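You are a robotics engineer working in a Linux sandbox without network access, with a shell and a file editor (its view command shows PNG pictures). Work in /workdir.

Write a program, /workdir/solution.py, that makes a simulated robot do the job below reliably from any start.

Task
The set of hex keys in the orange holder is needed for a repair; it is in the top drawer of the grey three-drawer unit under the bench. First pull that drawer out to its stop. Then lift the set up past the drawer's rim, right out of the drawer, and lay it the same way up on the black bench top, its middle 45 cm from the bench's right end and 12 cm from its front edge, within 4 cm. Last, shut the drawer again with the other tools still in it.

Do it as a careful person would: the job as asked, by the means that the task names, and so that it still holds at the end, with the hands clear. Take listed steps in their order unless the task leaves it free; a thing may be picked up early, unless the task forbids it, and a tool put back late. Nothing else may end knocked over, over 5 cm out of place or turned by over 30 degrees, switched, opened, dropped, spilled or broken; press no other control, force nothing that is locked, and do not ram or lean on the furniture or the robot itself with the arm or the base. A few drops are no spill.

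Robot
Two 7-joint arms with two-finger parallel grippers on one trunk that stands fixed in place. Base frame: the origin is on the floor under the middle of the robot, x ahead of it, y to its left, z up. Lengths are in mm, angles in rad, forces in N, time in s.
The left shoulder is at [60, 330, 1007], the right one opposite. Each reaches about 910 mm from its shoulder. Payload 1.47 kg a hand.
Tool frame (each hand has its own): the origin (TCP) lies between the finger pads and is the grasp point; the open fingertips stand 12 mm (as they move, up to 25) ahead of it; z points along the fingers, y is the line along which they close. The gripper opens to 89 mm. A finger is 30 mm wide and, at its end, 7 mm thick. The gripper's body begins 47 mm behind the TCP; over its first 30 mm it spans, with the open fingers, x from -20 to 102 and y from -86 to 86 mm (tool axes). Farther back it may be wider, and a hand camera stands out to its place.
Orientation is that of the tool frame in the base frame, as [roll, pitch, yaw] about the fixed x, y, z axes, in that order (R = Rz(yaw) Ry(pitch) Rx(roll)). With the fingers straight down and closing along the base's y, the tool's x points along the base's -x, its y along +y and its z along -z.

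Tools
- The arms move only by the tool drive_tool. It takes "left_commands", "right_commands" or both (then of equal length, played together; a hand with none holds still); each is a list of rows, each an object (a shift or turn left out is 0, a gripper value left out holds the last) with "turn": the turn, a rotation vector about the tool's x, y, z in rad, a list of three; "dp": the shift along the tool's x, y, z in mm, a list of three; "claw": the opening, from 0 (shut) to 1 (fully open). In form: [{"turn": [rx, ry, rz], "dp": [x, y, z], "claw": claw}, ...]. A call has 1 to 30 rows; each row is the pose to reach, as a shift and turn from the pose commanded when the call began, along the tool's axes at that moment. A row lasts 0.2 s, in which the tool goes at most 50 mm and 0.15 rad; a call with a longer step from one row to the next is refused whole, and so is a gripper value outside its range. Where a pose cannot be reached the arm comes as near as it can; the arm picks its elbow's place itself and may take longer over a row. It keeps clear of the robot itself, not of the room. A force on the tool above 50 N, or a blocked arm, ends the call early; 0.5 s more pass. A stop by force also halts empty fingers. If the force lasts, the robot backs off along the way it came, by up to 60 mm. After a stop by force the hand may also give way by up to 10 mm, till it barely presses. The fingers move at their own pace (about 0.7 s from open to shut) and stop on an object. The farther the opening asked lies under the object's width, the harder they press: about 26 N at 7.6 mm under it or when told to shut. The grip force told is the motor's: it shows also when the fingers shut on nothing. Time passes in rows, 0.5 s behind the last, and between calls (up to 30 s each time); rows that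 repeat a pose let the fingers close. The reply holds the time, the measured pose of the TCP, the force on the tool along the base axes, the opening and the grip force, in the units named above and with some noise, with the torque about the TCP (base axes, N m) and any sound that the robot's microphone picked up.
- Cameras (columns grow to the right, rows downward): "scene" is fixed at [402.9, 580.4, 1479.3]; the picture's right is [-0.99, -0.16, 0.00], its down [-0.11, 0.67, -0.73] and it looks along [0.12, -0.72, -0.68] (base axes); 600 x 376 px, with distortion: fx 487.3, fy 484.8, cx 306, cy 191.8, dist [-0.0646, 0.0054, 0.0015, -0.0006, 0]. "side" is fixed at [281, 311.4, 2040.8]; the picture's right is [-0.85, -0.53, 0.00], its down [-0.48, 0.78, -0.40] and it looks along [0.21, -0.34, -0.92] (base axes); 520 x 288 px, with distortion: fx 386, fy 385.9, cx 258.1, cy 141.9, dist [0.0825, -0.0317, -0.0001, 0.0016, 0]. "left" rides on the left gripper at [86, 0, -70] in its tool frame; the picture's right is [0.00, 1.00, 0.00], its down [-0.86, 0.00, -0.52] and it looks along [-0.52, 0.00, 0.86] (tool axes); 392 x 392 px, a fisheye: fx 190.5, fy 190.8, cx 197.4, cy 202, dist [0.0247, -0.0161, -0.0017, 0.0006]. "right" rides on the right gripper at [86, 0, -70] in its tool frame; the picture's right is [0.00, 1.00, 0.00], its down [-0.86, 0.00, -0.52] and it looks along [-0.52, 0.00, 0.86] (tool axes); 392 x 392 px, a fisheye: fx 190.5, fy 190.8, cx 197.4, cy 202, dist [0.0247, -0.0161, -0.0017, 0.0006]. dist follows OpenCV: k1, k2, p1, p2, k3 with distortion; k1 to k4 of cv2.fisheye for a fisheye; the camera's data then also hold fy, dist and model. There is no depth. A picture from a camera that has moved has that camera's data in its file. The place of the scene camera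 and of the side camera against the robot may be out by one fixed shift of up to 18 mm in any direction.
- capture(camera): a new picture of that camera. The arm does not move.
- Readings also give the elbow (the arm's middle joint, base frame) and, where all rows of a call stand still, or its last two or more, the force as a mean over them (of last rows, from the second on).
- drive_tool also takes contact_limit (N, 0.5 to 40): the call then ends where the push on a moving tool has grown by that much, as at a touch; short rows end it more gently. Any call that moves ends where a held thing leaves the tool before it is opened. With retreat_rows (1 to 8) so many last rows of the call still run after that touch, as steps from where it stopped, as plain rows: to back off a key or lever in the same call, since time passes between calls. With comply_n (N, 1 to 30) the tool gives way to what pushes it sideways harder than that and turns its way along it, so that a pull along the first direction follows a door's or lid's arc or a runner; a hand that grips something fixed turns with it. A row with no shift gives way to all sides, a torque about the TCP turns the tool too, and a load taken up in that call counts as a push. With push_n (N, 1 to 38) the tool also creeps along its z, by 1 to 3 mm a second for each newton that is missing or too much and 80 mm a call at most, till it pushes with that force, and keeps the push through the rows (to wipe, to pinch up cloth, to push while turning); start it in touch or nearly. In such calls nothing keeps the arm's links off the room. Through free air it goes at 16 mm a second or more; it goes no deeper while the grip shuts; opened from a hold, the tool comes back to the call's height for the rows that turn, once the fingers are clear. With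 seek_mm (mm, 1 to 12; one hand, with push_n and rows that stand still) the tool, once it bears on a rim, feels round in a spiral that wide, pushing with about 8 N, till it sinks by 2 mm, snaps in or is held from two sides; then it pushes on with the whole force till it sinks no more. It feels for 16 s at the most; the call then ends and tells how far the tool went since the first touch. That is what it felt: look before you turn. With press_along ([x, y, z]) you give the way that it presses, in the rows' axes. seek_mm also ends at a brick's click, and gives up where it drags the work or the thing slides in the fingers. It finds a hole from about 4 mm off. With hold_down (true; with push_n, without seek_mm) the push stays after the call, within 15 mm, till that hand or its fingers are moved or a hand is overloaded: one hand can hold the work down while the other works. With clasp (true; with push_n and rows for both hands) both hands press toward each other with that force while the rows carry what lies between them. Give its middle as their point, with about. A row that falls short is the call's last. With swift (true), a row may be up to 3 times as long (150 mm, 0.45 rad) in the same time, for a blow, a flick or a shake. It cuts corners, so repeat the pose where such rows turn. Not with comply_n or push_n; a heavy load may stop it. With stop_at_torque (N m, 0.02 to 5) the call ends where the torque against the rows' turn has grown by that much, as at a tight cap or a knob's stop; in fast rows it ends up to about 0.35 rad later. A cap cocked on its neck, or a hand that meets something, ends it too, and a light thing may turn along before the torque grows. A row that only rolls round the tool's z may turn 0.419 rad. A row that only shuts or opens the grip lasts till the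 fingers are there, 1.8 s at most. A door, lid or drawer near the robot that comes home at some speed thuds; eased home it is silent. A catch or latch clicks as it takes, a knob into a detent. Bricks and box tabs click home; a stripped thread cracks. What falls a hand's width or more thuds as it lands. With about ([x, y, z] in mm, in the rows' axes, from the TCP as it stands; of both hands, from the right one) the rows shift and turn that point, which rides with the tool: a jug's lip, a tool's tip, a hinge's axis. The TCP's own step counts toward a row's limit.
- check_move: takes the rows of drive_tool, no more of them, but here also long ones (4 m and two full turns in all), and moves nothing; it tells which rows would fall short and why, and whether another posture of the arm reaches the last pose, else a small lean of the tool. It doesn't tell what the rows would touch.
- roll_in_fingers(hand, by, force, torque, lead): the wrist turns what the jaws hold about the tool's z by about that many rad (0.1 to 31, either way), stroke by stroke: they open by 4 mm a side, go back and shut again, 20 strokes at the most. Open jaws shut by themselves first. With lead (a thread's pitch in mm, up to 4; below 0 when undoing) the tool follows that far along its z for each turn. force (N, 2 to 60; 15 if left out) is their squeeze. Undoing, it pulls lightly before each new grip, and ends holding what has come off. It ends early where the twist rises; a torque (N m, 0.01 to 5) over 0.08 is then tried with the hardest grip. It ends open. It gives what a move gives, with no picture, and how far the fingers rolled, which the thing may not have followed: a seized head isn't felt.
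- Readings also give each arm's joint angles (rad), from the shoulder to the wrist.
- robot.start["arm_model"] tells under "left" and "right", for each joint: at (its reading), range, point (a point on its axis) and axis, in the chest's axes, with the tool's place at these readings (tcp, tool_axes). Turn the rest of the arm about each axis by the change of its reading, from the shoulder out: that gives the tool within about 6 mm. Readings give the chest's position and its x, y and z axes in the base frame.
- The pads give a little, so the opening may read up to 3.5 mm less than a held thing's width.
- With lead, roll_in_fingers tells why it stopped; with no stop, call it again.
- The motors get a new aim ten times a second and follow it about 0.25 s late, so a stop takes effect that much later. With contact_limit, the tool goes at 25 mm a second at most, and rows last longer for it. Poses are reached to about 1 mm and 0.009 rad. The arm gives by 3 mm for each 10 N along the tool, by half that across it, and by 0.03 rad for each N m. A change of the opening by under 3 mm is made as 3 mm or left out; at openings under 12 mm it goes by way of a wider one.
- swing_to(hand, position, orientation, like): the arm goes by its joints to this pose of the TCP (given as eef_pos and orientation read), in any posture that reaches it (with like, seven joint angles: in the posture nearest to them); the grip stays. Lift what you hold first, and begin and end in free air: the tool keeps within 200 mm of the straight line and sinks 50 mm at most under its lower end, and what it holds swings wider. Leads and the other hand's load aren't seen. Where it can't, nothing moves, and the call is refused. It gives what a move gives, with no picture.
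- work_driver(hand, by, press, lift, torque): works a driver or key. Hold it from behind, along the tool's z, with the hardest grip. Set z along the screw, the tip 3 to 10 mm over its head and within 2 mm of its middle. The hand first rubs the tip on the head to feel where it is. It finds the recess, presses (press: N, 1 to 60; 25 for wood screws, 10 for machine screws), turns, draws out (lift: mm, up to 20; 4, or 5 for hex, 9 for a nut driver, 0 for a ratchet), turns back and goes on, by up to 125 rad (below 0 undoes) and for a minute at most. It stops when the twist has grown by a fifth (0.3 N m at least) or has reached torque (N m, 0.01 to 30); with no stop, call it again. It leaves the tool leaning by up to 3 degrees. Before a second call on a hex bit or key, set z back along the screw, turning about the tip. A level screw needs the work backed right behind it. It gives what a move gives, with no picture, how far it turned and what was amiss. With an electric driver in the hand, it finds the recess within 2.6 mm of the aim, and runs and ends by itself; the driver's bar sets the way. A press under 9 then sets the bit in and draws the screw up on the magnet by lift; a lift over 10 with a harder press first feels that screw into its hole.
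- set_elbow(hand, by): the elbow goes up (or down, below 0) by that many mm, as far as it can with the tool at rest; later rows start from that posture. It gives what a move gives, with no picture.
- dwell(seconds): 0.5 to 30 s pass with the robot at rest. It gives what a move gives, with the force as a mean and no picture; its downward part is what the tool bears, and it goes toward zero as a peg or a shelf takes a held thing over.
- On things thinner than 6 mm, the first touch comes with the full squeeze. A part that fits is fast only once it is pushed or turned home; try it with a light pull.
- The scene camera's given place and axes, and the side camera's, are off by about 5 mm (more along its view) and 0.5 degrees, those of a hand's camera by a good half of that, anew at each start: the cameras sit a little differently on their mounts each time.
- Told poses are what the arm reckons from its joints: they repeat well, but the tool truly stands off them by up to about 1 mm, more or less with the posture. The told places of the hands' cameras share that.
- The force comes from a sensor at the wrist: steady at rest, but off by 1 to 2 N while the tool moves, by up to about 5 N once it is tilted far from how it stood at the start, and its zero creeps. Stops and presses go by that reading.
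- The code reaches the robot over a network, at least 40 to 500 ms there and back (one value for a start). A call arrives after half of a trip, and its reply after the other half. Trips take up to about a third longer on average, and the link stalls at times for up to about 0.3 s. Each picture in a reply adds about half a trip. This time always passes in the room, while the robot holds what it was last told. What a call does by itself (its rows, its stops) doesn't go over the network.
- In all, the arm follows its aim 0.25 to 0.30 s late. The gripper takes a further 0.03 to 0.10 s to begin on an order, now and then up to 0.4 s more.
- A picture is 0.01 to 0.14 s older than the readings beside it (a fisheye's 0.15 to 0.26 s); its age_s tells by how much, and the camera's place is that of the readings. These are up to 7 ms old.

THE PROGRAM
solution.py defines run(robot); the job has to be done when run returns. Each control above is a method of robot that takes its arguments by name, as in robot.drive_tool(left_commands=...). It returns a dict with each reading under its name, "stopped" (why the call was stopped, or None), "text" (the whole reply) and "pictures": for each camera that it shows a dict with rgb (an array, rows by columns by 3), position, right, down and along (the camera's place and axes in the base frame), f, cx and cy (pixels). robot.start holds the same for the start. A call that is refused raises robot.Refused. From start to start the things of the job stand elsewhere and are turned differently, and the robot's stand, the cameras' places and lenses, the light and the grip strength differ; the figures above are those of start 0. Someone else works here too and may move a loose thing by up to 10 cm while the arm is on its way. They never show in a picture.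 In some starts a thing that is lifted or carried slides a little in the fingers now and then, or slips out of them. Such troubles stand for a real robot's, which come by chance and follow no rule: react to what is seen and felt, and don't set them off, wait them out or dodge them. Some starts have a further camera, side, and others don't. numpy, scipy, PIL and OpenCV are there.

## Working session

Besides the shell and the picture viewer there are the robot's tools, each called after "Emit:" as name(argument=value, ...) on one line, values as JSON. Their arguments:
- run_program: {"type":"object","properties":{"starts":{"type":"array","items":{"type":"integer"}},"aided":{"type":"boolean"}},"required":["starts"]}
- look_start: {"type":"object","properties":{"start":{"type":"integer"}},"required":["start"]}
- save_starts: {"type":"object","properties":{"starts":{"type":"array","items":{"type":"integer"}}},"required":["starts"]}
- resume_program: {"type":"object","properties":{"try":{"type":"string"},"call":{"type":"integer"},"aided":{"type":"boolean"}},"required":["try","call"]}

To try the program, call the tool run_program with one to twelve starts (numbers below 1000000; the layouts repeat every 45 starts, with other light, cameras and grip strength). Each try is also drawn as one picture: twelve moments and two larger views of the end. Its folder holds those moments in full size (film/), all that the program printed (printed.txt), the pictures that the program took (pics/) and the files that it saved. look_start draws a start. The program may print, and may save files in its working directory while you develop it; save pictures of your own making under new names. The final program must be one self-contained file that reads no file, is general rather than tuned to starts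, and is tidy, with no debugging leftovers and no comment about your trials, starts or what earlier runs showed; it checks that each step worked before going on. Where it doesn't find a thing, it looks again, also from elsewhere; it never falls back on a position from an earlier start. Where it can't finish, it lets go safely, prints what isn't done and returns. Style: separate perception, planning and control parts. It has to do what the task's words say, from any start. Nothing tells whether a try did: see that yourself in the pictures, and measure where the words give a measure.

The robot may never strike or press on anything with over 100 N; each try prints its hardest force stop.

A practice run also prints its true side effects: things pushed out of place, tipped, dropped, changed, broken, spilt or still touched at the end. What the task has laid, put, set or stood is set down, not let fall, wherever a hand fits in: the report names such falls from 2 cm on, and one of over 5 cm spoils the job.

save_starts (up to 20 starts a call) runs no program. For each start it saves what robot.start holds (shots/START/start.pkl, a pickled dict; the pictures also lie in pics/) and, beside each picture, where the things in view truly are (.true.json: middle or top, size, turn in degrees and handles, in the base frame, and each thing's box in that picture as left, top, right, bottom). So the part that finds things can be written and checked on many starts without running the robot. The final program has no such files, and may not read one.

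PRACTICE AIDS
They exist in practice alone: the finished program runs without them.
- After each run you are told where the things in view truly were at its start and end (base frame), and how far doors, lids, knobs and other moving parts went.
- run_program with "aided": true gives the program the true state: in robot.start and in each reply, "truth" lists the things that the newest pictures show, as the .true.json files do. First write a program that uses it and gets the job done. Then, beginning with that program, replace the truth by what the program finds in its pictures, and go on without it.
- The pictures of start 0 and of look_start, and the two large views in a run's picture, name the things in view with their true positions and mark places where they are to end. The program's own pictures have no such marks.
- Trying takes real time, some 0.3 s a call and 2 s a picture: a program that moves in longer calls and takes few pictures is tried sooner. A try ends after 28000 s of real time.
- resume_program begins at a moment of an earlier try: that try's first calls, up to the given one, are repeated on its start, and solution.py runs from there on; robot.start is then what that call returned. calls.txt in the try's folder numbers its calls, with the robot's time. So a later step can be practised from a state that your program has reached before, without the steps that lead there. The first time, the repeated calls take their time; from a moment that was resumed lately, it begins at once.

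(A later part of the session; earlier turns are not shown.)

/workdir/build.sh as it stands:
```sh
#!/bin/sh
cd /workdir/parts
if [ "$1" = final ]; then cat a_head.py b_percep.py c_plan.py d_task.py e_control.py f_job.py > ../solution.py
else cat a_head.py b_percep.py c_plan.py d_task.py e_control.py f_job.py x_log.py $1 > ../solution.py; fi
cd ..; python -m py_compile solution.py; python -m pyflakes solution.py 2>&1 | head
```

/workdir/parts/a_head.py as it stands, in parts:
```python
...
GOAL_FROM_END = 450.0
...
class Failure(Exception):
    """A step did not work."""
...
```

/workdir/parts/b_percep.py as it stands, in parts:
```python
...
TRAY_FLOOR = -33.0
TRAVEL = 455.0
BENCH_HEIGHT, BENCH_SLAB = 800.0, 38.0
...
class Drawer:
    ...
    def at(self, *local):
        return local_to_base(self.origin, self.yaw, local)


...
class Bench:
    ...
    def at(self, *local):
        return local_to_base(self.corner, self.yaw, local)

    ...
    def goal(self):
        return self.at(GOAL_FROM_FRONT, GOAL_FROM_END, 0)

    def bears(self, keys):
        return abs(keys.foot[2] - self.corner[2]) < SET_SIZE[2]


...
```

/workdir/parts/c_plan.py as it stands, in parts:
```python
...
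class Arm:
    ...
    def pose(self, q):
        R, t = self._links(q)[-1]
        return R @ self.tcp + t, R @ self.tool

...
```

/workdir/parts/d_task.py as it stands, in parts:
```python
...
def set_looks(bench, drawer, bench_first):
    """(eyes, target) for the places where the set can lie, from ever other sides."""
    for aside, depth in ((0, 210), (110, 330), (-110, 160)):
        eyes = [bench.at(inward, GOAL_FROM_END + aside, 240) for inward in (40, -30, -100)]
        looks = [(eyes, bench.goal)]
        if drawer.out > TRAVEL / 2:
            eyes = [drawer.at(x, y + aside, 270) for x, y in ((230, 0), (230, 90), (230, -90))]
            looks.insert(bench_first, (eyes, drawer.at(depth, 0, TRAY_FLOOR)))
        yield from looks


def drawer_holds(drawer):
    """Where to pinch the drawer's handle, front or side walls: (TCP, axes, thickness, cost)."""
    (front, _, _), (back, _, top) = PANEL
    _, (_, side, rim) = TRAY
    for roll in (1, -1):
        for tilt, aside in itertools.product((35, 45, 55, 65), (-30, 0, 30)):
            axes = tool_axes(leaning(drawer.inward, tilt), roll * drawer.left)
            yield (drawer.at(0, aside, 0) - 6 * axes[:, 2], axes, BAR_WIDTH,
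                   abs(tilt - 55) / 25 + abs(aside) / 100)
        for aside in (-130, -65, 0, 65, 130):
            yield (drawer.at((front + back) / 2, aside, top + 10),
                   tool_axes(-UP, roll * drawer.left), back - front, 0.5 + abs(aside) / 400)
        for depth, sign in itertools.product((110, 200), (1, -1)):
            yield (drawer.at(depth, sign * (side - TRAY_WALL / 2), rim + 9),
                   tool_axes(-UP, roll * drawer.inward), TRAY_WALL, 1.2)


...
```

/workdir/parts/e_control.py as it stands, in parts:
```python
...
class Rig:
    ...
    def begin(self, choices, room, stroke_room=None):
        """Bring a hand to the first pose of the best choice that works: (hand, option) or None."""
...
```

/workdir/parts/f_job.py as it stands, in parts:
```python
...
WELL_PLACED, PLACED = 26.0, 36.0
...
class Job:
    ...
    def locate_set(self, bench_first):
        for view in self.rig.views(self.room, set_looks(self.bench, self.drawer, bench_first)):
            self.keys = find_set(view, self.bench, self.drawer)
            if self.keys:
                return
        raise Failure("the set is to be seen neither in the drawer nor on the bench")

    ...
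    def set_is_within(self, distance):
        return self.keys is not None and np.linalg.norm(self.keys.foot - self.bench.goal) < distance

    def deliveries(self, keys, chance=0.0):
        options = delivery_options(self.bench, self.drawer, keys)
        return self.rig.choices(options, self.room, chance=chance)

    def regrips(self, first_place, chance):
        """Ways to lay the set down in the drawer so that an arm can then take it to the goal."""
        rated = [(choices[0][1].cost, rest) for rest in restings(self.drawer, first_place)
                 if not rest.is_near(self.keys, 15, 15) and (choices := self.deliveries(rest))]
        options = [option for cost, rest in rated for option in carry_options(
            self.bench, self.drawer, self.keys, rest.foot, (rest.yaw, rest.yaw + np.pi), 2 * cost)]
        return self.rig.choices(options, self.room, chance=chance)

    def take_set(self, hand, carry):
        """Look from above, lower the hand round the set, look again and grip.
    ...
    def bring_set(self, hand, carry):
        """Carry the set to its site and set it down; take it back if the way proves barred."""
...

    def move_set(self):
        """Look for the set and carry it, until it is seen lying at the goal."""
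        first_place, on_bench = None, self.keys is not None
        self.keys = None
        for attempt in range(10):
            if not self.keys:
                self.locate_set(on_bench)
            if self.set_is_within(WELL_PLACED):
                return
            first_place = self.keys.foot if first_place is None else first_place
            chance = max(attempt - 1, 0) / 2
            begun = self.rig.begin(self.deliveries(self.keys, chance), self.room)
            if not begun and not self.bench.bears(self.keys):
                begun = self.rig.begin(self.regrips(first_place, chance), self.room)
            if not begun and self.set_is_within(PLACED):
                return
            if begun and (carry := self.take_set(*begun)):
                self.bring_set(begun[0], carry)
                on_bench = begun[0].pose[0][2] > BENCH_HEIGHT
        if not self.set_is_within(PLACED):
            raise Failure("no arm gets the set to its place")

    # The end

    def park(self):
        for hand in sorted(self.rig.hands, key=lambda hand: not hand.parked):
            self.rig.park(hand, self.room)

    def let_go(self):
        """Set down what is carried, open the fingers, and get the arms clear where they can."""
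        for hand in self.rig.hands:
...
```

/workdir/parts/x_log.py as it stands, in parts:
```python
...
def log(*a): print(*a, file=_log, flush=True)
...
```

```bash
cd /workdir; python - <<'E'
s=open('parts/f_job.py').read()
i=s.index('    def move_set(self):'); j=s.index('    # The end')
s=s[:i]+'''    def move_set(self):
        """Look for the set and carry it, until it is seen lying at the goal."""
        self.locate_set(bench_first=False)
        first_place = self.keys.foot
        for attempt in range(10):
            if self.set_is_within(WELL_PLACED):
                return
            chance = max(attempt - 1, 0) / 2
            begun = self.rig.begin(self.deliveries(self.keys, chance), self.room)
            if not begun and not self.bench.bears(self.keys):
                begun = self.rig.begin(self.regrips(first_place, chance), self.room)
            if begun:
                hand, carry = begun
                if carry := self.take_set(hand, carry):
                    self.bring_set(hand, carry)
                if not self.keys:
                    self.locate_set(bench_first=hand.pose[0][2] > BENCH_HEIGHT)
            elif self.set_is_within(PLACED):
                return
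            else:
                self.locate_set(bench_first=self.bench.bears(self.keys))
        if not self.set_is_within(PLACED):
            raise Failure("no arm gets the set to its place")

'''+s[j:]
open('parts/f_job.py','w').write(s)
s=open('parts/d_task.py').read()
old=s[s.index("        eyes = [bench.at(inward, GOAL_FROM_END + aside, 240)"):s.index("def drawer_holds")]
new='''        eyes = [bench.at(inward, GOAL_FROM_END + aside, 240) for inward in (40, -30, -100)]
        looks = [(eyes, bench.goal)]
        if drawer.out > TRAVEL / 2:
            eyes = [drawer.at(x, y + aside, 270) for x, y in ((230, 0), (230, 90), (230, -90))]
            looks.append((eyes, drawer.at(depth, 0, TRAY_FLOOR)))
        yield from looks if bench_first else looks[::-1]


'''
open('parts/d_task.py','w').write(s.replace(old,new))
E
./build.sh
```

```text
python3.13: No module named pyflakes
```

Emit:
run_program(starts=[7,23,30,15], aided=true)

```text
start 7: the program ran to its end; ended at 207 s after 114 calls; force stops 0; side effects: none; picture: runs/009_start7/film.png
truly, at the start (base frame, mm): top drawer unit drawer middle [981.0, -70.0, 554.0], slid to 0.0 (shut 0.0, open 455.0); right bench end top [870.0, -200.0, 800.0], turned -90.0 degrees; repair ticket middle [820.0, -280.0, 800.0], turned -85.0 degrees
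truly, at the end (base frame, mm): top drawer unit drawer middle [981.0, -70.0, 554.0], slid to 0.0 (shut 0.0, open 455.0); hex key set middle [842.0, 1.0, 814.0], turned 50.0 degrees; right bench end top [870.0, -200.0, 800.0], turned -90.0 degrees
truly, parts that move: top drawer unit drawer slides from 0 (shut) to 455 (open) mm: 0 at the start, 0 to 455 on the way, 0 at the end; kitchen scale tare button slides from 0 (shut) to 2 (open) mm: -0 at the start, -0 to -0 on the way, -0 at the end; charge button slides from 0 (shut) to 2 (open) mm: -0 at the start, -0 to -0 on the way, -0 at the end; middle drawer unit drawer slides from 0 (shut) to 455 (open) mm: 0 at the start, 0 to 0 on the way, 0 at the end; cooling fan rotor turns from 0 (shut) to 360 (open) degrees: -0 at the start, -0 to -0 on the way, -0 at the end; battery test button slides from 0 (shut) to 2 (open) mm: -0 at the start, -0 to -0 on the way, -0 at the end
Done: the set lies on the bench and the drawer is shut.
sb gtd gtd ls ts bs gtd gtd lad ls

start 23: the program ran to its end; ended at 230 s after 126 calls; force stops 0; side effects: none; picture: runs/009_start23/film.png
truly, at the start (base frame, mm): top drawer unit drawer middle [1031.0, -20.0, 554.0], slid to 0.0 (shut 0.0, open 455.0); right bench end top [920.0, -150.0, 800.0], turned -90.0 degrees
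truly, at the end (base frame, mm): top drawer unit drawer middle [1031.0, -20.0, 554.0], slid to 0.0 (shut 0.0, open 455.0); hex key set middle [887.0, 54.0, 814.0], turned -25.0 degrees; right bench end top [920.0, -150.0, 800.0], turned -90.0 degrees
truly, parts that move: top drawer unit drawer slides from 0 (shut) to 455 (open) mm: 0 at the start, 0 to 455 on the way, 0 at the end; kitchen scale tare button slides from 0 (shut) to 2 (open) mm: -0 at the start, -0 to -0 on the way, -0 at the end; charge button slides from 0 (shut) to 2 (open) mm: -0 at the start, -0 to -0 on the way, -0 at the end; middle drawer unit drawer slides from 0 (shut) to 455 (open) mm: 0 at the start, 0 to 0 on the way, 0 at the end; cooling fan rotor turns from 0 (shut) to 360 (open) degrees: -0 at the start, -0 to -0 on the way, -0 at the end; battery test button slides from 0 (shut) to 2 (open) mm: -0 at the start, -0 to -0 on the way, -0 at the end; battery tester contact slides from 0 (shut) to 3 (open) mm: -0 at the start, -0 to -0 on the way, -0 at the end
Done: the set lies on the bench and the drawer is shut.
sb gtd gtd ls ts bs gtd gtd lad ls

start 30: the program ran to its end; ended at 233 s after 135 calls; force stops 0; side effects: none; picture: runs/009_start30/film.png
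truly, at the start (base frame, mm): top drawer unit drawer middle [881.0, -70.0, 554.0], slid to 0.0 (shut 0.0, open 455.0); right bench end top [770.0, -200.0, 800.0], turned -90.0 degrees; repair ticket middle [720.0, -280.0, 800.0], turned -85.0 degrees
truly, at the end (base frame, mm): top drawer unit drawer middle [881.0, -70.0, 554.0], slid to -0.0 (shut 0.0, open 455.0); hex key set middle [742.0, 1.0, 814.0], turned 50.0 degrees; right bench end top [770.0, -200.0, 800.0], turned -90.0 degrees
truly, parts that move: top drawer unit drawer slides from 0 (shut) to 455 (open) mm: 0 at the start, 0 to 455 on the way, -0 at the end; kitchen scale tare button slides from 0 (shut) to 2 (open) mm: -0 at the start, -0 to -0 on the way, -0 at the end; middle drawer unit drawer slides from 0 (shut) to 455 (open) mm: 0 at the start, 0 to 0 on the way, 0 at the end; charge button slides from 0 (shut) to 2 (open) mm: -0 at the start, -0 to -0 on the way, -0 at the end; cooling fan rotor turns from 0 (shut) to 360 (open) degrees: -0 at the start, -0 to -0 on the way, -0 at the end; right charger contact slides from 0 (shut) to 3 (open) mm: -0 at the start, -0 to -0 on the way, -0 at the end; left charger contact slides from 0 (shut) to 3 (open) mm: -0 at the start, -0 to -0 on the way, -0 at the end; ultrasonic start button slides from 0 (shut) to 2 (open) mm: -0 at the start, -0 to -0 on the way, -0 at the end
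Done: the set lies on the bench and the drawer is shut.
sb gtd gtd gtd ls ts bs gtd gtd gtd lad ls

start 15: the program ran to its end; ended at 205 s after 116 calls; force stops 0; side effects: none; picture: runs/009_start15/film.png
truly, at the start (base frame, mm): top drawer unit drawer middle [715.0, -319.0, 554.0], slid to 0.0 (shut 0.0, open 455.0); right bench end top [545.0, -332.0, 800.0], turned -135.0 degrees; repair ticket middle [453.0, -353.0, 800.0], turned -130.0 degrees; rubber stamp middle [467.0, -495.0, 839.0], turned -135.0 degrees; ink pad middle [711.0, -449.0, 808.0], turned -135.0 degrees; kitchen scale tare button middle [516.0, -593.0, 819.0], slid to -0.0 (shut 0.0, open 2.0); rechargeable battery middle [754.0, -329.0, 811.0], turned -135.0 degrees
truly, at the end (base frame, mm): top drawer unit drawer middle [715.0, -319.0, 554.0], slid to 0.0 (shut 0.0, open 455.0); hex key set middle [666.0, -169.0, 814.0], turned -175.0 degrees; right bench end top [545.0, -332.0, 800.0], turned -135.0 degrees; rubber stamp middle [467.0, -495.0, 839.0], turned -135.0 degrees; kitchen scale tare button middle [516.0, -593.0, 819.0], slid to -0.0 (shut 0.0, open 2.0); repair ticket middle [453.0, -353.0, 800.0], turned -130.0 degrees
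truly, parts that move: top drawer unit drawer slides from 0 (shut) to 455 (open) mm: 0 at the start, 0 to 455 on the way, 0 at the end; kitchen scale tare button slides from 0 (shut) to 2 (open) mm: -0 at the start, -0 to -0 on the way, -0 at the end; charge button slides from 0 (shut) to 2 (open) mm: -0 at the start, -0 to -0 on the way, -0 at the end; cooling fan rotor turns from 0 (shut) to 360 (open) degrees: -0 at the start, -0 to -0 on the way, -0 at the end; middle drawer unit drawer slides from 0 (shut) to 455 (open) mm: 0 at the start, 0 to 0 on the way, 0 at the end; right charger contact slides from 0 (shut) to 3 (open) mm: -0 at the start, -0 to -0 on the way, -0 at the end; left charger contact slides from 0 (shut) to 3 (open) mm: -0 at the start, -0 to -0 on the way, -0 at the end; ultrasonic start button slides from 0 (shut) to 2 (open) mm: -0 at the start, -0 to -0 on the way, -0 at the end
Done: the set lies on the bench and the drawer is shut.
sb gtd gtd ls ts bs gtd gtd lad ls
```

```bash
cd /workdir; cat > lg.sh <<'E'
#!/bin/sh
grep -v "swing_to\|capture" runs/$1/log.txt | sed -e "s/'turn': \[-\?0.0, -\?0.0, -\?0.0\]//; s/np.float64//; s/array//g; s/the force on the tool changed by as much as was asked.*/TOUCH/" | cut -c1-${2:-210}
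E
chmod +x lg.sh; ./lg.sh 009_start7
```

```text
  >> spot_drawer_unit [0, 1] Drawer(handle=([745., -70., 570.]), yaw=(-0.05235987755982989), out=0.0)
== survey_bench out None
  >> measure_bench [2, 3] Bench(corner=([ 719.3, -451.1,  797.3]), yaw=(-0.0008925360616792102))
  >> find_handle [4, 5] [740.4 -72.3 569.7]
== go_to_drawer out 0.0
19 25.8 drive_tool right 1 {'claw': 0.38}  p [661.9, -101.1, 621.6] F [0.3, -0.3, -0.1] T [0.05, 0.05, 0.06] o 33.9 0.0  
22 check_move right every row is in reach
23 31.3 drive_tool right 2 {'dp': [0.56, -0.6, 44.85], } 6 p [735.9, -71.9, 573.3] F [0.0, -0.3, -0.3] T [0.04, 0.0, 0.04] o 33.9 0.0  
24 32.6 drive_tool right 1 {'claw': 0.0}  p [736.6, -71.8, 574.6] F [2.1, -0.6, 2.1] T [-0.07, -0.02, -0.02] o 11.7 27.8  
25 39.3 drive_tool right 30 {'dp': [-0.14, -105.73, -106.4], } 16 p [587.4, -71.8, 574.6] F [4.6, 0.2, 0.6] T [0.05, 0.01, 0.14] o 11.7 27.7  
26 42.0 drive_tool right 10 {'dp': [-0.05, -35.24, -35.47], } 16 p [537.8, -71.9, 574.6] F [5.0, -0.8, 0.5] T [0.25, 0.07, 0.45] o 11.7 28.6  
27 44.2 drive_tool right 1 {'claw': 0.38}  p [537.7, -71.9, 574.6] F [0.5, -0.4, 0.2] T [0.05, 0.1, 0.05] o 34.5 0.0  
28 45.3 drive_tool right 2 {'dp': [0.03, 0.01, -45.0], }  p [503.5, -70.7, 606.8] F [0.0, -0.5, -0.2] T [0.05, 0.01, 0.04] o 34.5 0.0  
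== go_to_drawer out 198.8
34 56.2 drive_tool right 1 {'claw': 0.45}  p [589.7, -72.5, 687.2] F [-0.2, -0.1, -0.1] T [0.02, -0.02, -0.02] o 40.5 0.1  
35 check_move right every row is in reach
36 58.9 drive_tool right 2 {'dp': [0.29, -0.26, 45.51], } 6 p [589.0, -71.7, 641.1] F [0.0, -0.2, -0.3] T [0.03, -0.01, -0.01] o 40.5 0.0  
37 60.2 drive_tool right 1 {'claw': 0.0}  p [589.1, -71.8, 641.0] F [1.7, -0.2, 0.3] T [0.14, 0.12, 0.06] o 18.0 28.1  
38 67.0 drive_tool right 30 {'dp': [0.16, -147.47, 0.53], } 16 p [443.8, -71.8, 641.1] F [4.2, -0.5, -0.1] T [0.49, -0.11, 0.12] o 18.0 28.2  
39 70.7 drive_tool right 15 {'dp': [0.08, -73.73, 0.27], } 16 p [370.0, -72.2, 641.2] F [3.7, -0.6, 0.1] T [-0.13, -0.08, -0.05] o 18.0 28.3  
40 76.4 drive_tool right 30 {'dp': [0.06, -59.21, -0.09], } 16 p [333.6, -71.8, 641.4] F [1.3, 0.5, 0.2] T [0.31, -0.05, 0.12] o 18.0 28.5 stopped in row 25 (right hand): TOUCH
41 77.5 drive_tool right 1 {'claw': 0.45}  p [333.3, -71.3, 641.0] F [-0.3, -0.6, -0.4] T [0.1, -0.04, 0.0] o 39.9 0.1  
42 78.7 drive_tool right 2 {'dp': [0.09, -0.16, -45.0], }  p [333.2, -71.6, 686.5] F [0.3, 0.4, 0.2] T [-0.04, 0.04, -0.02] o 39.9 0.0  
== locate_set out 454.3
46 84.7 drive_tool right 1 {'claw': 1.0}  p [472.9, -80.1, 738.1] F [0.0, -0.4, -0.1] T [0.06, 0.02, 0.02] o 88.8 0.1  
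  >> find_set [6] KeySet(foot=([435.8, -31.7, 536.7]), yaw=(2.181778689279787)) {'centre': [439.0, -31.0, 551.0], 'yaw': 126.0, 'tilt': 0}
49 92.5 drive_tool right 1 {'claw': 0.61}  p [472.9, -80.1, 738.1] F [0.0, 0.0, -0.4] T [0.02, 0.0, 0.0] o 54.0 0.0  
55 check_move right every row is in reach
== take_set tilt 45 along 0 slant 0 swivel -75 cost 1.2 site [839.7  -1.2 797.3] out 454.3
  >> find_set [7] KeySet(foot=([441.4, -33.5, 536.7]), yaw=(2.2127346087523763)) {'centre': [439.0, -31.0, 551.0], 'yaw': 126.0, 'tilt': 0}
58 102.4 drive_tool right 1 {'dp': [-3.09, 3.74, -3.7], 'turn': [0.02, 0.0, -0.02]}  p [446.3, -41.4, 640.9] F [0.1, -0.2, -0.4] T [0.06, 0.01, -0.02] o 53.7 0.1  
59 105.9 drive_tool right 3 {'dp': [-49.73, 0.81, 49.91], 'turn': [-0.01, 0.0, 0.01]} 5 p [447.1, -40.8, 570.2] F [0.0, 0.1, -0.2] T [0.01, 0.0, -0.01] o 54.0 0.1  
  >> find_set [8] KeySet(foot=([441.8, -32.9, 536.7]), yaw=(2.2170038942203196)) {'centre': [439.0, -31.0, 551.0], 'yaw': 126.0, 'tilt': 0}
62 109.0 drive_tool right 1 {'claw': 0.0}  p [447.0, -40.9, 570.5] F [0.3, 0.0, -0.2] T [0.11, 0.02, -0.06] o 36.0 27.9  
== bring_set tilt 45 along 0 slant 0 swivel -75 cost 1.2 site [839.7  -1.2 797.3] out 454.3
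63 111.0 drive_tool right 6 {'dp': [91.88, -0.22, -91.89], }  p [447.2, -41.1, 700.4] F [0.2, -0.2, -2.1] T [0.03, 0.01, -0.01] o 36.0 28.1  
64 112.8 drive_tool right 5 {'dp': [32.83, 9.07, -112.88], 'turn': [-0.28, 0.0, 0.28]}  p [488.6, -81.1, 803.3] F [0.4, -0.2, -2.4] T [0.09, 0.05, 0.02] o 36.0 28.2  
65 115.1 drive_tool right 7 {'dp': [57.56, 124.94, -32.74], 'turn': [-0.48, -0.01, 0.47]}  p [605.9, -34.2, 867.1] F [0.0, -0.6, -1.9] T [0.07, 0.05, 0.03] o 36.0 27.9  
66 117.8 drive_tool right 10 {'dp': [83.95, 195.78, 85.06], 'turn': [-0.18, -0.0, 0.19]}  p [834.0, -9.2, 867.2] F [0.3, 0.0, -1.9] T [0.01, 0.06, 0.01] o 36.0 27.8  
67 119.4 drive_tool right 1 {'dp': [-15.31, -0.75, 16.03], } 4 p [833.2, -7.5, 844.9] F [0.1, -0.4, -1.9] T [0.05, 0.06, 0.04] o 36.0 28.2  
68 122.2 drive_tool right 22 {'dp': [-24.12, 1.0, 23.76], } 4 p [833.4, -8.3, 833.2] F [0.2, -0.2, 0.2] T [0.11, 0.0, 0.08] o 36.0 28.3 stopped in row 11 (right hand): TOUCH
69 123.3 drive_tool right 1 {'claw': 0.61}  p [833.5, -8.3, 833.3] F [0.5, -0.7, 0.2] T [0.08, 0.11, 0.09] o 54.3 0.1  
70 124.6 drive_tool right 3 {'dp': [49.13, 0.28, -49.86], }  p [833.8, -8.8, 902.6] F [0.0, -0.7, -0.2] T [0.1, 0.02, 0.04] o 54.3 0.1  
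  >> find_set [9] KeySet(foot=([840.8,   0.1, 797.3]), yaw=(0.874351555545353)) {'centre': [842.0, 1.0, 814.0], 'yaw': 50.0, 'tilt': 0}
== go_to_drawer out 454.3
73 128.2 drive_tool right 1 {'claw': 0.45}  p [834.0, -8.8, 903.1] F [0.1, -0.3, -0.1] T [0.06, 0.03, 0.02] o 40.5 0.1  
77 check_move right every row is in reach
78 136.6 drive_tool right 2 {'dp': [-0.67, -0.22, 45.41], } 6 p [334.2, -72.7, 641.0] F [-0.3, -0.4, -0.3] T [0.06, -0.03, 0.0] o 40.5 0.0  
79 137.8 drive_tool right 1 {'claw': 0.0}  p [333.9, -72.7, 641.1] F [-0.7, -0.2, 0.5] T [0.25, 0.03, 0.16] o 18.0 27.8  
80 144.5 drive_tool right 30 {'dp': [-0.16, 149.62, 0.09], } 16 p [481.3, -72.5, 641.1] F [-3.4, -0.7, 1.1] T [0.03, 0.04, -0.12] o 18.0 28.2  
81 150.2 drive_tool right 25 {'dp': [-0.14, 124.68, 0.07], } 16 p [606.4, -72.3, 640.9] F [-3.5, -0.3, 1.3] T [-0.14, 0.14, -0.15] o 18.0 27.7  
82 151.9 drive_tool right 1 {'claw': 0.45}  p [606.6, -72.2, 640.9] F [-0.1, 0.2, 0.1] T [-0.02, -0.02, -0.01] o 39.6 0.2  
83 153.0 drive_tool right 2 {'dp': [-0.22, -0.3, -45.0], }  p [607.6, -72.5, 685.6] F [-0.2, -0.6, -0.3] T [0.08, -0.03, -0.01] o 39.6 0.1  
== go_to_drawer out 181.8
84 154.5 drive_tool right 1 {'claw': 0.38}  p [608.3, -72.5, 685.9] F [0.2, -0.3, 0.0] T [0.05, 0.03, -0.01] o 33.9 0.0  
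90 check_move right every row is in reach
91 166.1 drive_tool right 2 {'dp': [0.71, -0.64, 45.54], } 6 p [554.3, -72.7, 572.8] F [-0.4, -0.5, 0.0] T [0.05, 0.01, 0.06] o 33.9 0.1  
92 167.4 drive_tool right 1 {'claw': 0.0}  p [554.4, -71.5, 573.2] F [0.9, 1.5, -0.2] T [0.15, 0.04, 0.09] o 11.1 27.5  
93 174.1 drive_tool right 30 {'dp': [0.39, -84.24, 120.22], } 16 p [699.2, -71.6, 572.8] F [-4.0, 0.3, 1.8] T [0.12, 0.03, 0.04] o 11.1 28.4  
94 179.4 drive_tool right 30 {'dp': [0.04, -34.07, 48.31], } 16 p [736.9, -71.6, 572.7] F [-1.0, 0.0, 0.1] T [0.29, 0.04, 0.43] o 11.1 27.6 stopped in row 23 (right hand): TOUCH
95 181.5 drive_tool right 1 {'claw': 0.38}  p [737.2, -73.0, 574.3] F [0.4, -0.4, 0.1] T [0.05, 0.1, 0.04] o 33.9 0.0  
96 182.8 drive_tool right 2 {'dp': [0.03, -0.16, -45.0], }  p [700.4, -72.8, 599.5] F [0.3, -0.2, 0.1] T [0.04, 0.08, 0.03] o 34.5 0.1  
== look_at_drawer out -0.7
99 187.3 drive_tool right 1 {'claw': 1.0}  p [654.5, -83.6, 623.6] F [0.4, -0.8, 0.0] T [0.06, 0.06, 0.12] o 88.8 0.0  
  >> find_handle [10, 11] [739.2 -68.4 568.6]
== locate_set out 1.2
  >> find_set [12] KeySet(foot=([842.3,  -0.5, 797.3]), yaw=(0.8780442414484494)) {'centre': [842.0, 1.0, 814.0], 'yaw': 50.0, 'tilt': 0}
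```

View /workdir/runs/009_start30/film.png

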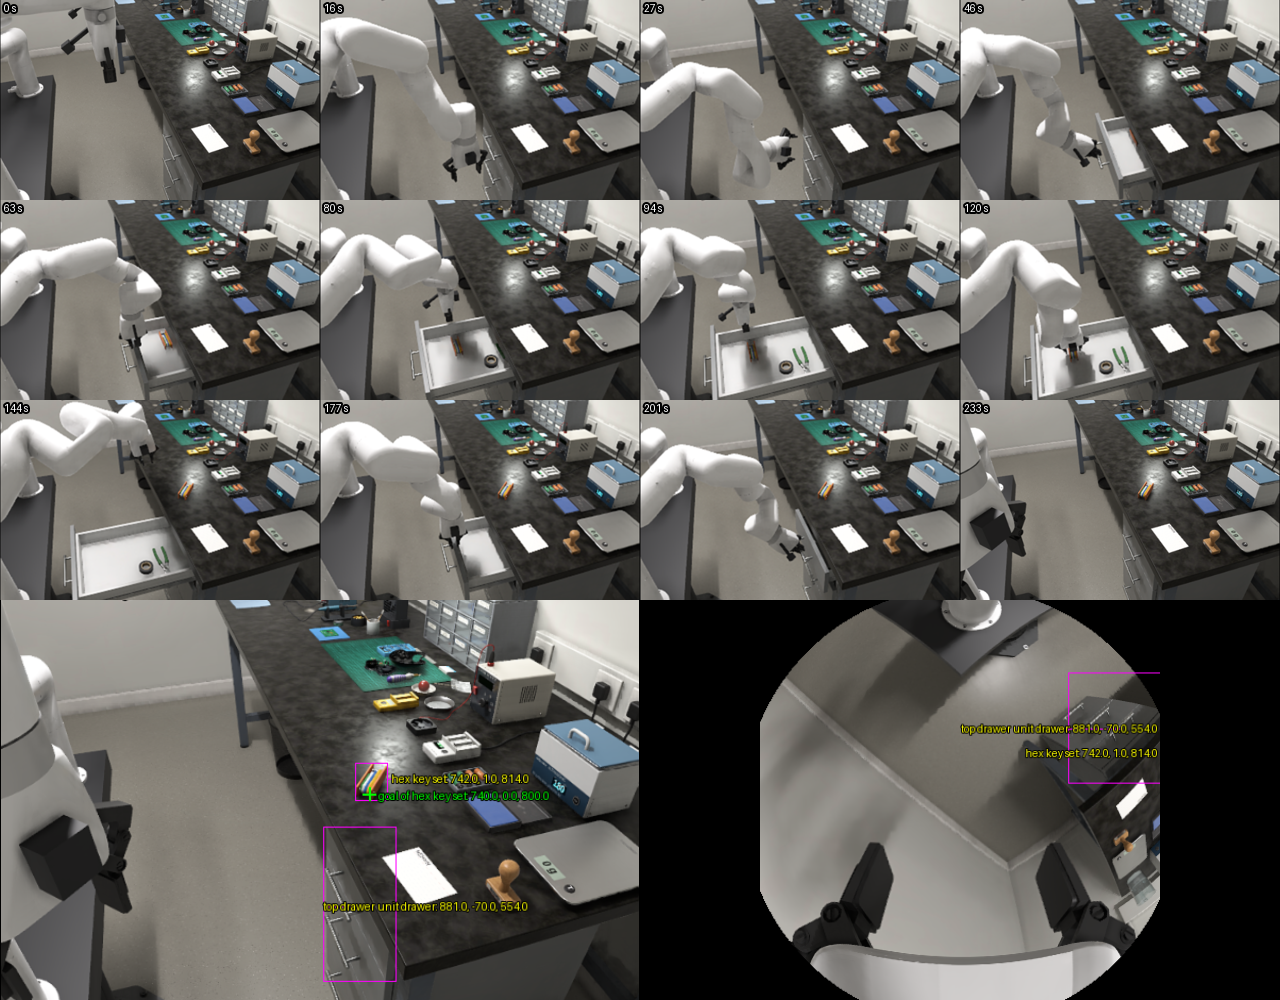

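Emit:
run_program(starts=[6,10,11,12,13,14,16,17,18,19], aided=true)

```text
start 6: the program ran to its end; ended at 249 s after 140 calls; force stops 0; side effects: none; picture: runs/010_start6/film.png
truly, at the start (base frame, mm): top drawer unit drawer middle [981.0, -120.0, 554.0], slid to 0.0 (shut 0.0, open 455.0); right bench end top [870.0, -250.0, 800.0], turned -90.0 degrees
truly, at the end (base frame, mm): top drawer unit drawer middle [981.0, -120.0, 554.0], slid to 0.0 (shut 0.0, open 455.0); hex key set middle [839.0, -49.0, 814.0], turned -155.0 degrees; right bench end top [870.0, -250.0, 800.0], turned -90.0 degrees
truly, parts that move: top drawer unit drawer slides from 0 (shut) to 455 (open) mm: 0 at the start, 0 to 455 on the way, 0 at the end; kitchen scale tare button slides from 0 (shut) to 2 (open) mm: -0 at the start, -0 to -0 on the way, -0 at the end; charge button slides from 0 (shut) to 2 (open) mm: -0 at the start, -0 to -0 on the way, -0 at the end; middle drawer unit drawer slides from 0 (shut) to 455 (open) mm: 0 at the start, 0 to 0 on the way, 0 at the end; cooling fan rotor turns from 0 (shut) to 360 (open) degrees: -0 at the start, -0 to -0 on the way, -0 at the end; ultrasonic start button slides from 0 (shut) to 2 (open) mm: -0 at the start, -0 to -0 on the way, -0 at the end; battery test button slides from 0 (shut) to 2 (open) mm: -0 at the start, -0 to -0 on the way, -0 at the end
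Done: the set lies on the bench and the drawer is shut.
sb gtd gtd ls ts bs ls ts bs gtd gtd lad ls

start 10: the program ran to its end; ended at 190 s after 116 calls; force stops 0; side effects: none; picture: runs/010_start10/film.png
truly, at the start (base frame, mm): top drawer unit drawer middle [931.0, -120.0, 554.0], slid to 0.0 (shut 0.0, open 455.0); right bench end top [820.0, -250.0, 800.0], turned -90.0 degrees
truly, at the end (base frame, mm): top drawer unit drawer middle [931.0, -120.0, 554.0], slid to 0.0 (shut 0.0, open 455.0); hex key set middle [787.0, -50.0, 814.0], turned -155.0 degrees; right bench end top [820.0, -250.0, 800.0], turned -90.0 degrees
truly, parts that move: top drawer unit drawer slides from 0 (shut) to 455 (open) mm: 0 at the start, 0 to 455 on the way, 0 at the end; kitchen scale tare button slides from 0 (shut) to 2 (open) mm: -0 at the start, -0 to -0 on the way, -0 at the end; charge button slides from 0 (shut) to 2 (open) mm: -0 at the start, -0 to -0 on the way, -0 at the end; middle drawer unit drawer slides from 0 (shut) to 455 (open) mm: 0 at the start, 0 to 0 on the way, 0 at the end; cooling fan rotor turns from 0 (shut) to 360 (open) degrees: -0 at the start, -0 to -0 on the way, -0 at the end; ultrasonic start button slides from 0 (shut) to 2 (open) mm: -0 at the start, -0 to -0 on the way, -0 at the end; right charger contact slides from 0 (shut) to 3 (open) mm: -0 at the start, -0 to -0 on the way, -0 at the end; left charger contact slides from 0 (shut) to 3 (open) mm: -0 at the start, -0 to -0 on the way, -0 at the end
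Done: the set lies on the bench and the drawer is shut.
sb gtd gtd ls ts bs gtd gtd lad ls

start 11: the program ran to its end; ended at 205 s after 118 calls; force stops 0; side effects: none; picture: runs/010_start11/film.png
truly, at the start (base frame, mm): top drawer unit drawer middle [814.0, 291.0, 554.0], slid to 0.0 (shut 0.0, open 455.0); right bench end top [827.0, 120.0, 800.0], turned -45.0 degrees; battery test button middle [539.0, 610.0, 819.0], slid to -0.0 (shut 0.0, open 2.0); battery tester middle [566.0, 636.0, 816.0], turned -45.0 degrees; grey and purple screwdriver middle [515.0, 821.0, 814.0], turned 142.0 degrees; trackball base middle [413.0, 879.0, 814.0], turned -45.0 degrees; red trackball ball middle [601.0, 764.0, 824.0], turned -45.0 degrees; small white dish middle [601.0, 764.0, 810.0], turned -45.0 degrees; green grid mat middle [390.0, 955.0, 801.0], turned -45.0 degrees; trackball top shell middle [486.0, 947.0, 820.0], turned -45.0 degrees; steel screw dish middle [672.0, 693.0, 809.0], turned -45.0 degrees; cooling fan rotor middle [672.0, 544.0, 810.0], turned to -0.0 degrees (shut 0.0, open 360.0); small cooling fan middle [672.0, 544.0, 809.0], turned -45.0 degrees; scroll wheel middle [448.0, 968.0, 821.0], turned to 0.0 degrees (shut 0.0, open 360.0); cooling fan lead middle [725.0, 681.0, 860.0]; black extension bar middle [367.0, 1014.0, 814.0], turned 45.0 degrees
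truly, at the end (base frame, mm): top drawer unit drawer middle [814.0, 291.0, 554.0], slid to 0.0 (shut 0.0, open 455.0); hex key set middle [666.0, 249.0, 814.0], turned -135.0 degrees; right bench end top [827.0, 120.0, 800.0], turned -45.0 degrees; battery test button middle [539.0, 610.0, 819.0], slid to -0.0 (shut 0.0, open 2.0); battery tester middle [566.0, 636.0, 816.0], turned -45.0 degrees
truly, parts that move: top drawer unit drawer slides from 0 (shut) to 455 (open) mm: 0 at the start, 0 to 455 on the way, 0 at the end; battery test button slides from 0 (shut) to 2 (open) mm: -0 at the start, -0 to -0 on the way, -0 at the end; cooling fan rotor turns from 0 (shut) to 360 (open) degrees: -0 at the start, -0 to -0 on the way, -0 at the end; scroll wheel turns from 0 (shut) to 360 (open) degrees: 0 at the start, 0 to 0 on the way, 0 at the end; kitchen scale tare button slides from 0 (shut) to 2 (open) mm: -0 at the start, -0 to -0 on the way, -0 at the end; middle drawer unit drawer slides from 0 (shut) to 455 (open) mm: 0 at the start, 0 to 0 on the way, 0 at the end; charge button slides from 0 (shut) to 2 (open) mm: -0 at the start, -0 to -0 on the way, -0 at the end; voltage knob turns from 0 (shut) to 270 (open) degrees: 0 at the start, 0 to 0 on the way, 0 at the end
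Done: the set lies on the bench and the drawer is shut.
sb gtd gtd ls ts bs gtd gtd lad ls

start 12: the program ran to its end; ended at 224 s after 121 calls; force stops 0; side effects: none; picture: runs/010_start12/film.png
truly, at the start (base frame, mm): top drawer unit drawer middle [708.0, 609.0, 554.0], slid to 0.0 (shut 0.0, open 455.0); right bench end top [721.0, 439.0, 800.0], turned -45.0 degrees
truly, at the end (base frame, mm): top drawer unit drawer middle [708.0, 609.0, 554.0], slid to 0.0 (shut 0.0, open 455.0); hex key set middle [564.0, 560.0, 814.0], turned 95.0 degrees; right bench end top [721.0, 439.0, 800.0], turned -45.0 degrees
truly, parts that move: top drawer unit drawer slides from 0 (shut) to 455 (open) mm: 0 at the start, 0 to 455 on the way, 0 at the end; charge button slides from 0 (shut) to 2 (open) mm: -0 at the start, -0 to -0 on the way, -0 at the end; kitchen scale tare button slides from 0 (shut) to 2 (open) mm: -0 at the start, -0 to -0 on the way, -0 at the end; middle drawer unit drawer slides from 0 (shut) to 455 (open) mm: 0 at the start, 0 to 0 on the way, 0 at the end; cooling fan rotor turns from 0 (shut) to 360 (open) degrees: -0 at the start, -0 to -0 on the way, -0 at the end; right charger contact slides from 0 (shut) to 3 (open) mm: -0 at the start, -0 to -0 on the way, -0 at the end; left charger contact slides from 0 (shut) to 3 (open) mm: -0 at the start, -0 to -0 on the way, -0 at the end
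Done: the set lies on the bench and the drawer is shut.
sb gtd gtd ls ts bs gtd gtd lad ls

start 13: the program ran to its end; ended at 241 s after 117 calls; force stops 0; side effects: none; picture: runs/010_start13/film.png
truly, at the start (base frame, mm): top drawer unit drawer middle [931.0, -120.0, 554.0], slid to 0.0 (shut 0.0, open 455.0); right bench end top [820.0, -250.0, 800.0], turned -90.0 degrees; repair ticket middle [770.0, -330.0, 800.0], turned -85.0 degrees; rubber stamp middle [880.0, -420.0, 839.0], turned -90.0 degrees
truly, at the end (base frame, mm): top drawer unit drawer middle [931.0, -120.0, 554.0], slid to 0.0 (shut 0.0, open 455.0); hex key set middle [792.0, -46.0, 814.0], turned -155.0 degrees; right bench end top [820.0, -250.0, 800.0], turned -90.0 degrees
truly, parts that move: top drawer unit drawer slides from 0 (shut) to 455 (open) mm: 0 at the start, 0 to 455 on the way, 0 at the end; kitchen scale tare button slides from 0 (shut) to 2 (open) mm: -0 at the start, -0 to -0 on the way, -0 at the end; middle drawer unit drawer slides from 0 (shut) to 455 (open) mm: 0 at the start, 0 to 0 on the way, 0 at the end; charge button slides from 0 (shut) to 2 (open) mm: -0 at the start, -0 to -0 on the way, -0 at the end; cooling fan rotor turns from 0 (shut) to 360 (open) degrees: -0 at the start, -0 to -0 on the way, -0 at the end; right charger contact slides from 0 (shut) to 3 (open) mm: -0 at the start, -0 to -0 on the way, -0 at the end; left charger contact slides from 0 (shut) to 3 (open) mm: -0 at the start, -0 to -0 on the way, -0 at the end
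Done: the set lies on the bench and the drawer is shut.
sb gtd gtd ls ts bs gtd gtd lad ls

start 14: the program ran to its end; ended at 411 s after 80 calls; force stops 0; side effects: hex key set was dragged, not carried; picture: runs/010_start14/film.png
truly, at the start (base frame, mm): top drawer unit drawer middle [931.0, -20.0, 554.0], slid to 0.0 (shut 0.0, open 455.0); right bench end top [820.0, -150.0, 800.0], turned -90.0 degrees; repair ticket middle [770.0, -230.0, 800.0], turned -85.0 degrees
truly, at the end (base frame, mm): top drawer unit drawer middle [476.0, -20.0, 554.0], slid to 455.0 (shut 0.0, open 455.0); hex key set middle [340.0, 25.0, 551.0], turned -83.0 degrees; right bench end top [820.0, -150.0, 800.0], turned -90.0 degrees
truly, parts that move: top drawer unit drawer slides from 0 (shut) to 455 (open) mm: 0 at the start, 0 to 455 on the way, 455 at the end; kitchen scale tare button slides from 0 (shut) to 2 (open) mm: -0 at the start, -0 to -0 on the way, -0 at the end; middle drawer unit drawer slides from 0 (shut) to 455 (open) mm: 0 at the start, 0 to 0 on the way, 0 at the end; charge button slides from 0 (shut) to 2 (open) mm: -0 at the start, -0 to -0 on the way, -0 at the end
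Stopped: no arm gets the set to its place. Not done: laying the set on the bench, shutting the drawer, checking the set's place, getting the hands clear.
sb gtd gtd ls r ls r ls r ls r ls r ls r ls r ls r ls r ls r ls

start 16: the program ran to its end; ended at 209 s after 115 calls; force stops 0; side effects: none; picture: runs/010_start16/film.png
truly, at the start (base frame, mm): top drawer unit drawer middle [981.0, -20.0, 554.0], slid to 0.0 (shut 0.0, open 455.0); right bench end top [870.0, -150.0, 800.0], turned -90.0 degrees
truly, at the end (base frame, mm): top drawer unit drawer middle [981.0, -20.0, 554.0], slid to 0.0 (shut 0.0, open 455.0); hex key set middle [839.0, 56.0, 814.0], turned 25.0 degrees; right bench end top [870.0, -150.0, 800.0], turned -90.0 degrees
truly, parts that move: top drawer unit drawer slides from 0 (shut) to 455 (open) mm: 0 at the start, 0 to 455 on the way, 0 at the end; kitchen scale tare button slides from 0 (shut) to 2 (open) mm: -0 at the start, -0 to -0 on the way, -0 at the end; middle drawer unit drawer slides from 0 (shut) to 455 (open) mm: 0 at the start, 0 to 0 on the way, 0 at the end; charge button slides from 0 (shut) to 2 (open) mm: -0 at the start, -0 to -0 on the way, -0 at the end; cooling fan rotor turns from 0 (shut) to 360 (open) degrees: -0 at the start, -0 to -0 on the way, -0 at the end; right charger contact slides from 0 (shut) to 3 (open) mm: -0 at the start, -0 to -0 on the way, -0 at the end; left charger contact slides from 0 (shut) to 3 (open) mm: -0 at the start, -0 to -0 on the way, -0 at the end; battery test button slides from 0 (shut) to 2 (open) mm: -0 at the start, -0 to -0 on the way, -0 at the end
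Done: the set lies on the bench and the drawer is shut.
sb gtd gtd ls ts bs gtd gtd lad ls

start 17: the program ran to its end; ended at 225 s after 113 calls; force stops 0; side effects: none; picture: runs/010_start17/film.png
truly, at the start (base frame, mm): top drawer unit drawer middle [931.0, -20.0, 554.0], slid to 0.0 (shut 0.0, open 455.0); right bench end top [820.0, -150.0, 800.0], turned -90.0 degrees; repair ticket middle [770.0, -230.0, 800.0], turned -85.0 degrees
truly, at the end (base frame, mm): top drawer unit drawer middle [931.0, -20.0, 554.0], slid to 0.0 (shut 0.0, open 455.0); hex key set middle [788.0, 52.0, 814.0], turned -129.0 degrees; right bench end top [820.0, -150.0, 800.0], turned -90.0 degrees
truly, parts that move: top drawer unit drawer slides from 0 (shut) to 455 (open) mm: 0 at the start, 0 to 455 on the way, 0 at the end; kitchen scale tare button slides from 0 (shut) to 2 (open) mm: -0 at the start, -0 to -0 on the way, -0 at the end; middle drawer unit drawer slides from 0 (shut) to 455 (open) mm: 0 at the start, 0 to 0 on the way, 0 at the end; charge button slides from 0 (shut) to 2 (open) mm: -0 at the start, -0 to -0 on the way, -0 at the end; cooling fan rotor turns from 0 (shut) to 360 (open) degrees: -0 at the start, -0 to -0 on the way, -0 at the end; right charger contact slides from 0 (shut) to 3 (open) mm: -0 at the start, -0 to -0 on the way, -0 at the end; left charger contact slides from 0 (shut) to 3 (open) mm: -0 at the start, -0 to -0 on the way, -0 at the end
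Done: the set lies on the bench and the drawer is shut.
sb gtd gtd ls ts bs gtd gtd lad ls

start 18: the program ran to its end; ended at 206 s after 121 calls; force stops 0; side effects: none; picture: runs/010_start18/film.png
truly, at the start (base frame, mm): top drawer unit drawer middle [981.0, -70.0, 554.0], slid to 0.0 (shut 0.0, open 455.0); right bench end top [870.0, -200.0, 800.0], turned -90.0 degrees
truly, at the end (base frame, mm): top drawer unit drawer middle [981.0, -70.0, 554.0], slid to 0.0 (shut 0.0, open 455.0); hex key set middle [843.0, 3.0, 814.0], turned 49.0 degrees; right bench end top [870.0, -200.0, 800.0], turned -90.0 degrees
truly, parts that move: top drawer unit drawer slides from 0 (shut) to 455 (open) mm: 0 at the start, 0 to 455 on the way, 0 at the end; kitchen scale tare button slides from 0 (shut) to 2 (open) mm: -0 at the start, -0 to -0 on the way, -0 at the end; charge button slides from 0 (shut) to 2 (open) mm: -0 at the start, -0 to -0 on the way, -0 at the end; middle drawer unit drawer slides from 0 (shut) to 455 (open) mm: 0 at the start, 0 to 0 on the way, 0 at the end; cooling fan rotor turns from 0 (shut) to 360 (open) degrees: -0 at the start, -0 to -0 on the way, -0 at the end; ultrasonic start button slides from 0 (shut) to 2 (open) mm: -0 at the start, -0 to -0 on the way, -0 at the end; battery test button slides from 0 (shut) to 2 (open) mm: -0 at the start, -0 to -0 on the way, -0 at the end
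Done: the set lies on the bench and the drawer is shut.
sb gtd gtd ls ts bs gtd gtd lad ls

start 19: the program ran to its end; ended at 196 s after 115 calls; force stops 0; side effects: none; picture: runs/010_start19/film.png
truly, at the start (base frame, mm): top drawer unit drawer middle [981.0, -70.0, 554.0], slid to 0.0 (shut 0.0, open 455.0); right bench end top [870.0, -200.0, 800.0], turned -90.0 degrees
truly, at the end (base frame, mm): top drawer unit drawer middle [981.0, -70.0, 554.0], slid to 0.0 (shut 0.0, open 455.0); hex key set middle [841.0, 4.0, 814.0], turned -155.0 degrees; right bench end top [870.0, -200.0, 800.0], turned -90.0 degrees
truly, parts that move: top drawer unit drawer slides from 0 (shut) to 455 (open) mm: 0 at the start, 0 to 455 on the way, 0 at the end; kitchen scale tare button slides from 0 (shut) to 2 (open) mm: -0 at the start, -0 to -0 on the way, -0 at the end; charge button slides from 0 (shut) to 2 (open) mm: -0 at the start, -0 to -0 on the way, -0 at the end; middle drawer unit drawer slides from 0 (shut) to 455 (open) mm: 0 at the start, 0 to 0 on the way, 0 at the end; cooling fan rotor turns from 0 (shut) to 360 (open) degrees: -0 at the start, -0 to -0 on the way, -0 at the end; right charger contact slides from 0 (shut) to 3 (open) mm: -0 at the start, -0 to -0 on the way, -0 at the end; left charger contact slides from 0 (shut) to 3 (open) mm: -0 at the start, -0 to -0 on the way, -0 at the end
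Done: the set lies on the bench and the drawer is shut.
sb gtd gtd ls ts bs gtd gtd lad ls
```

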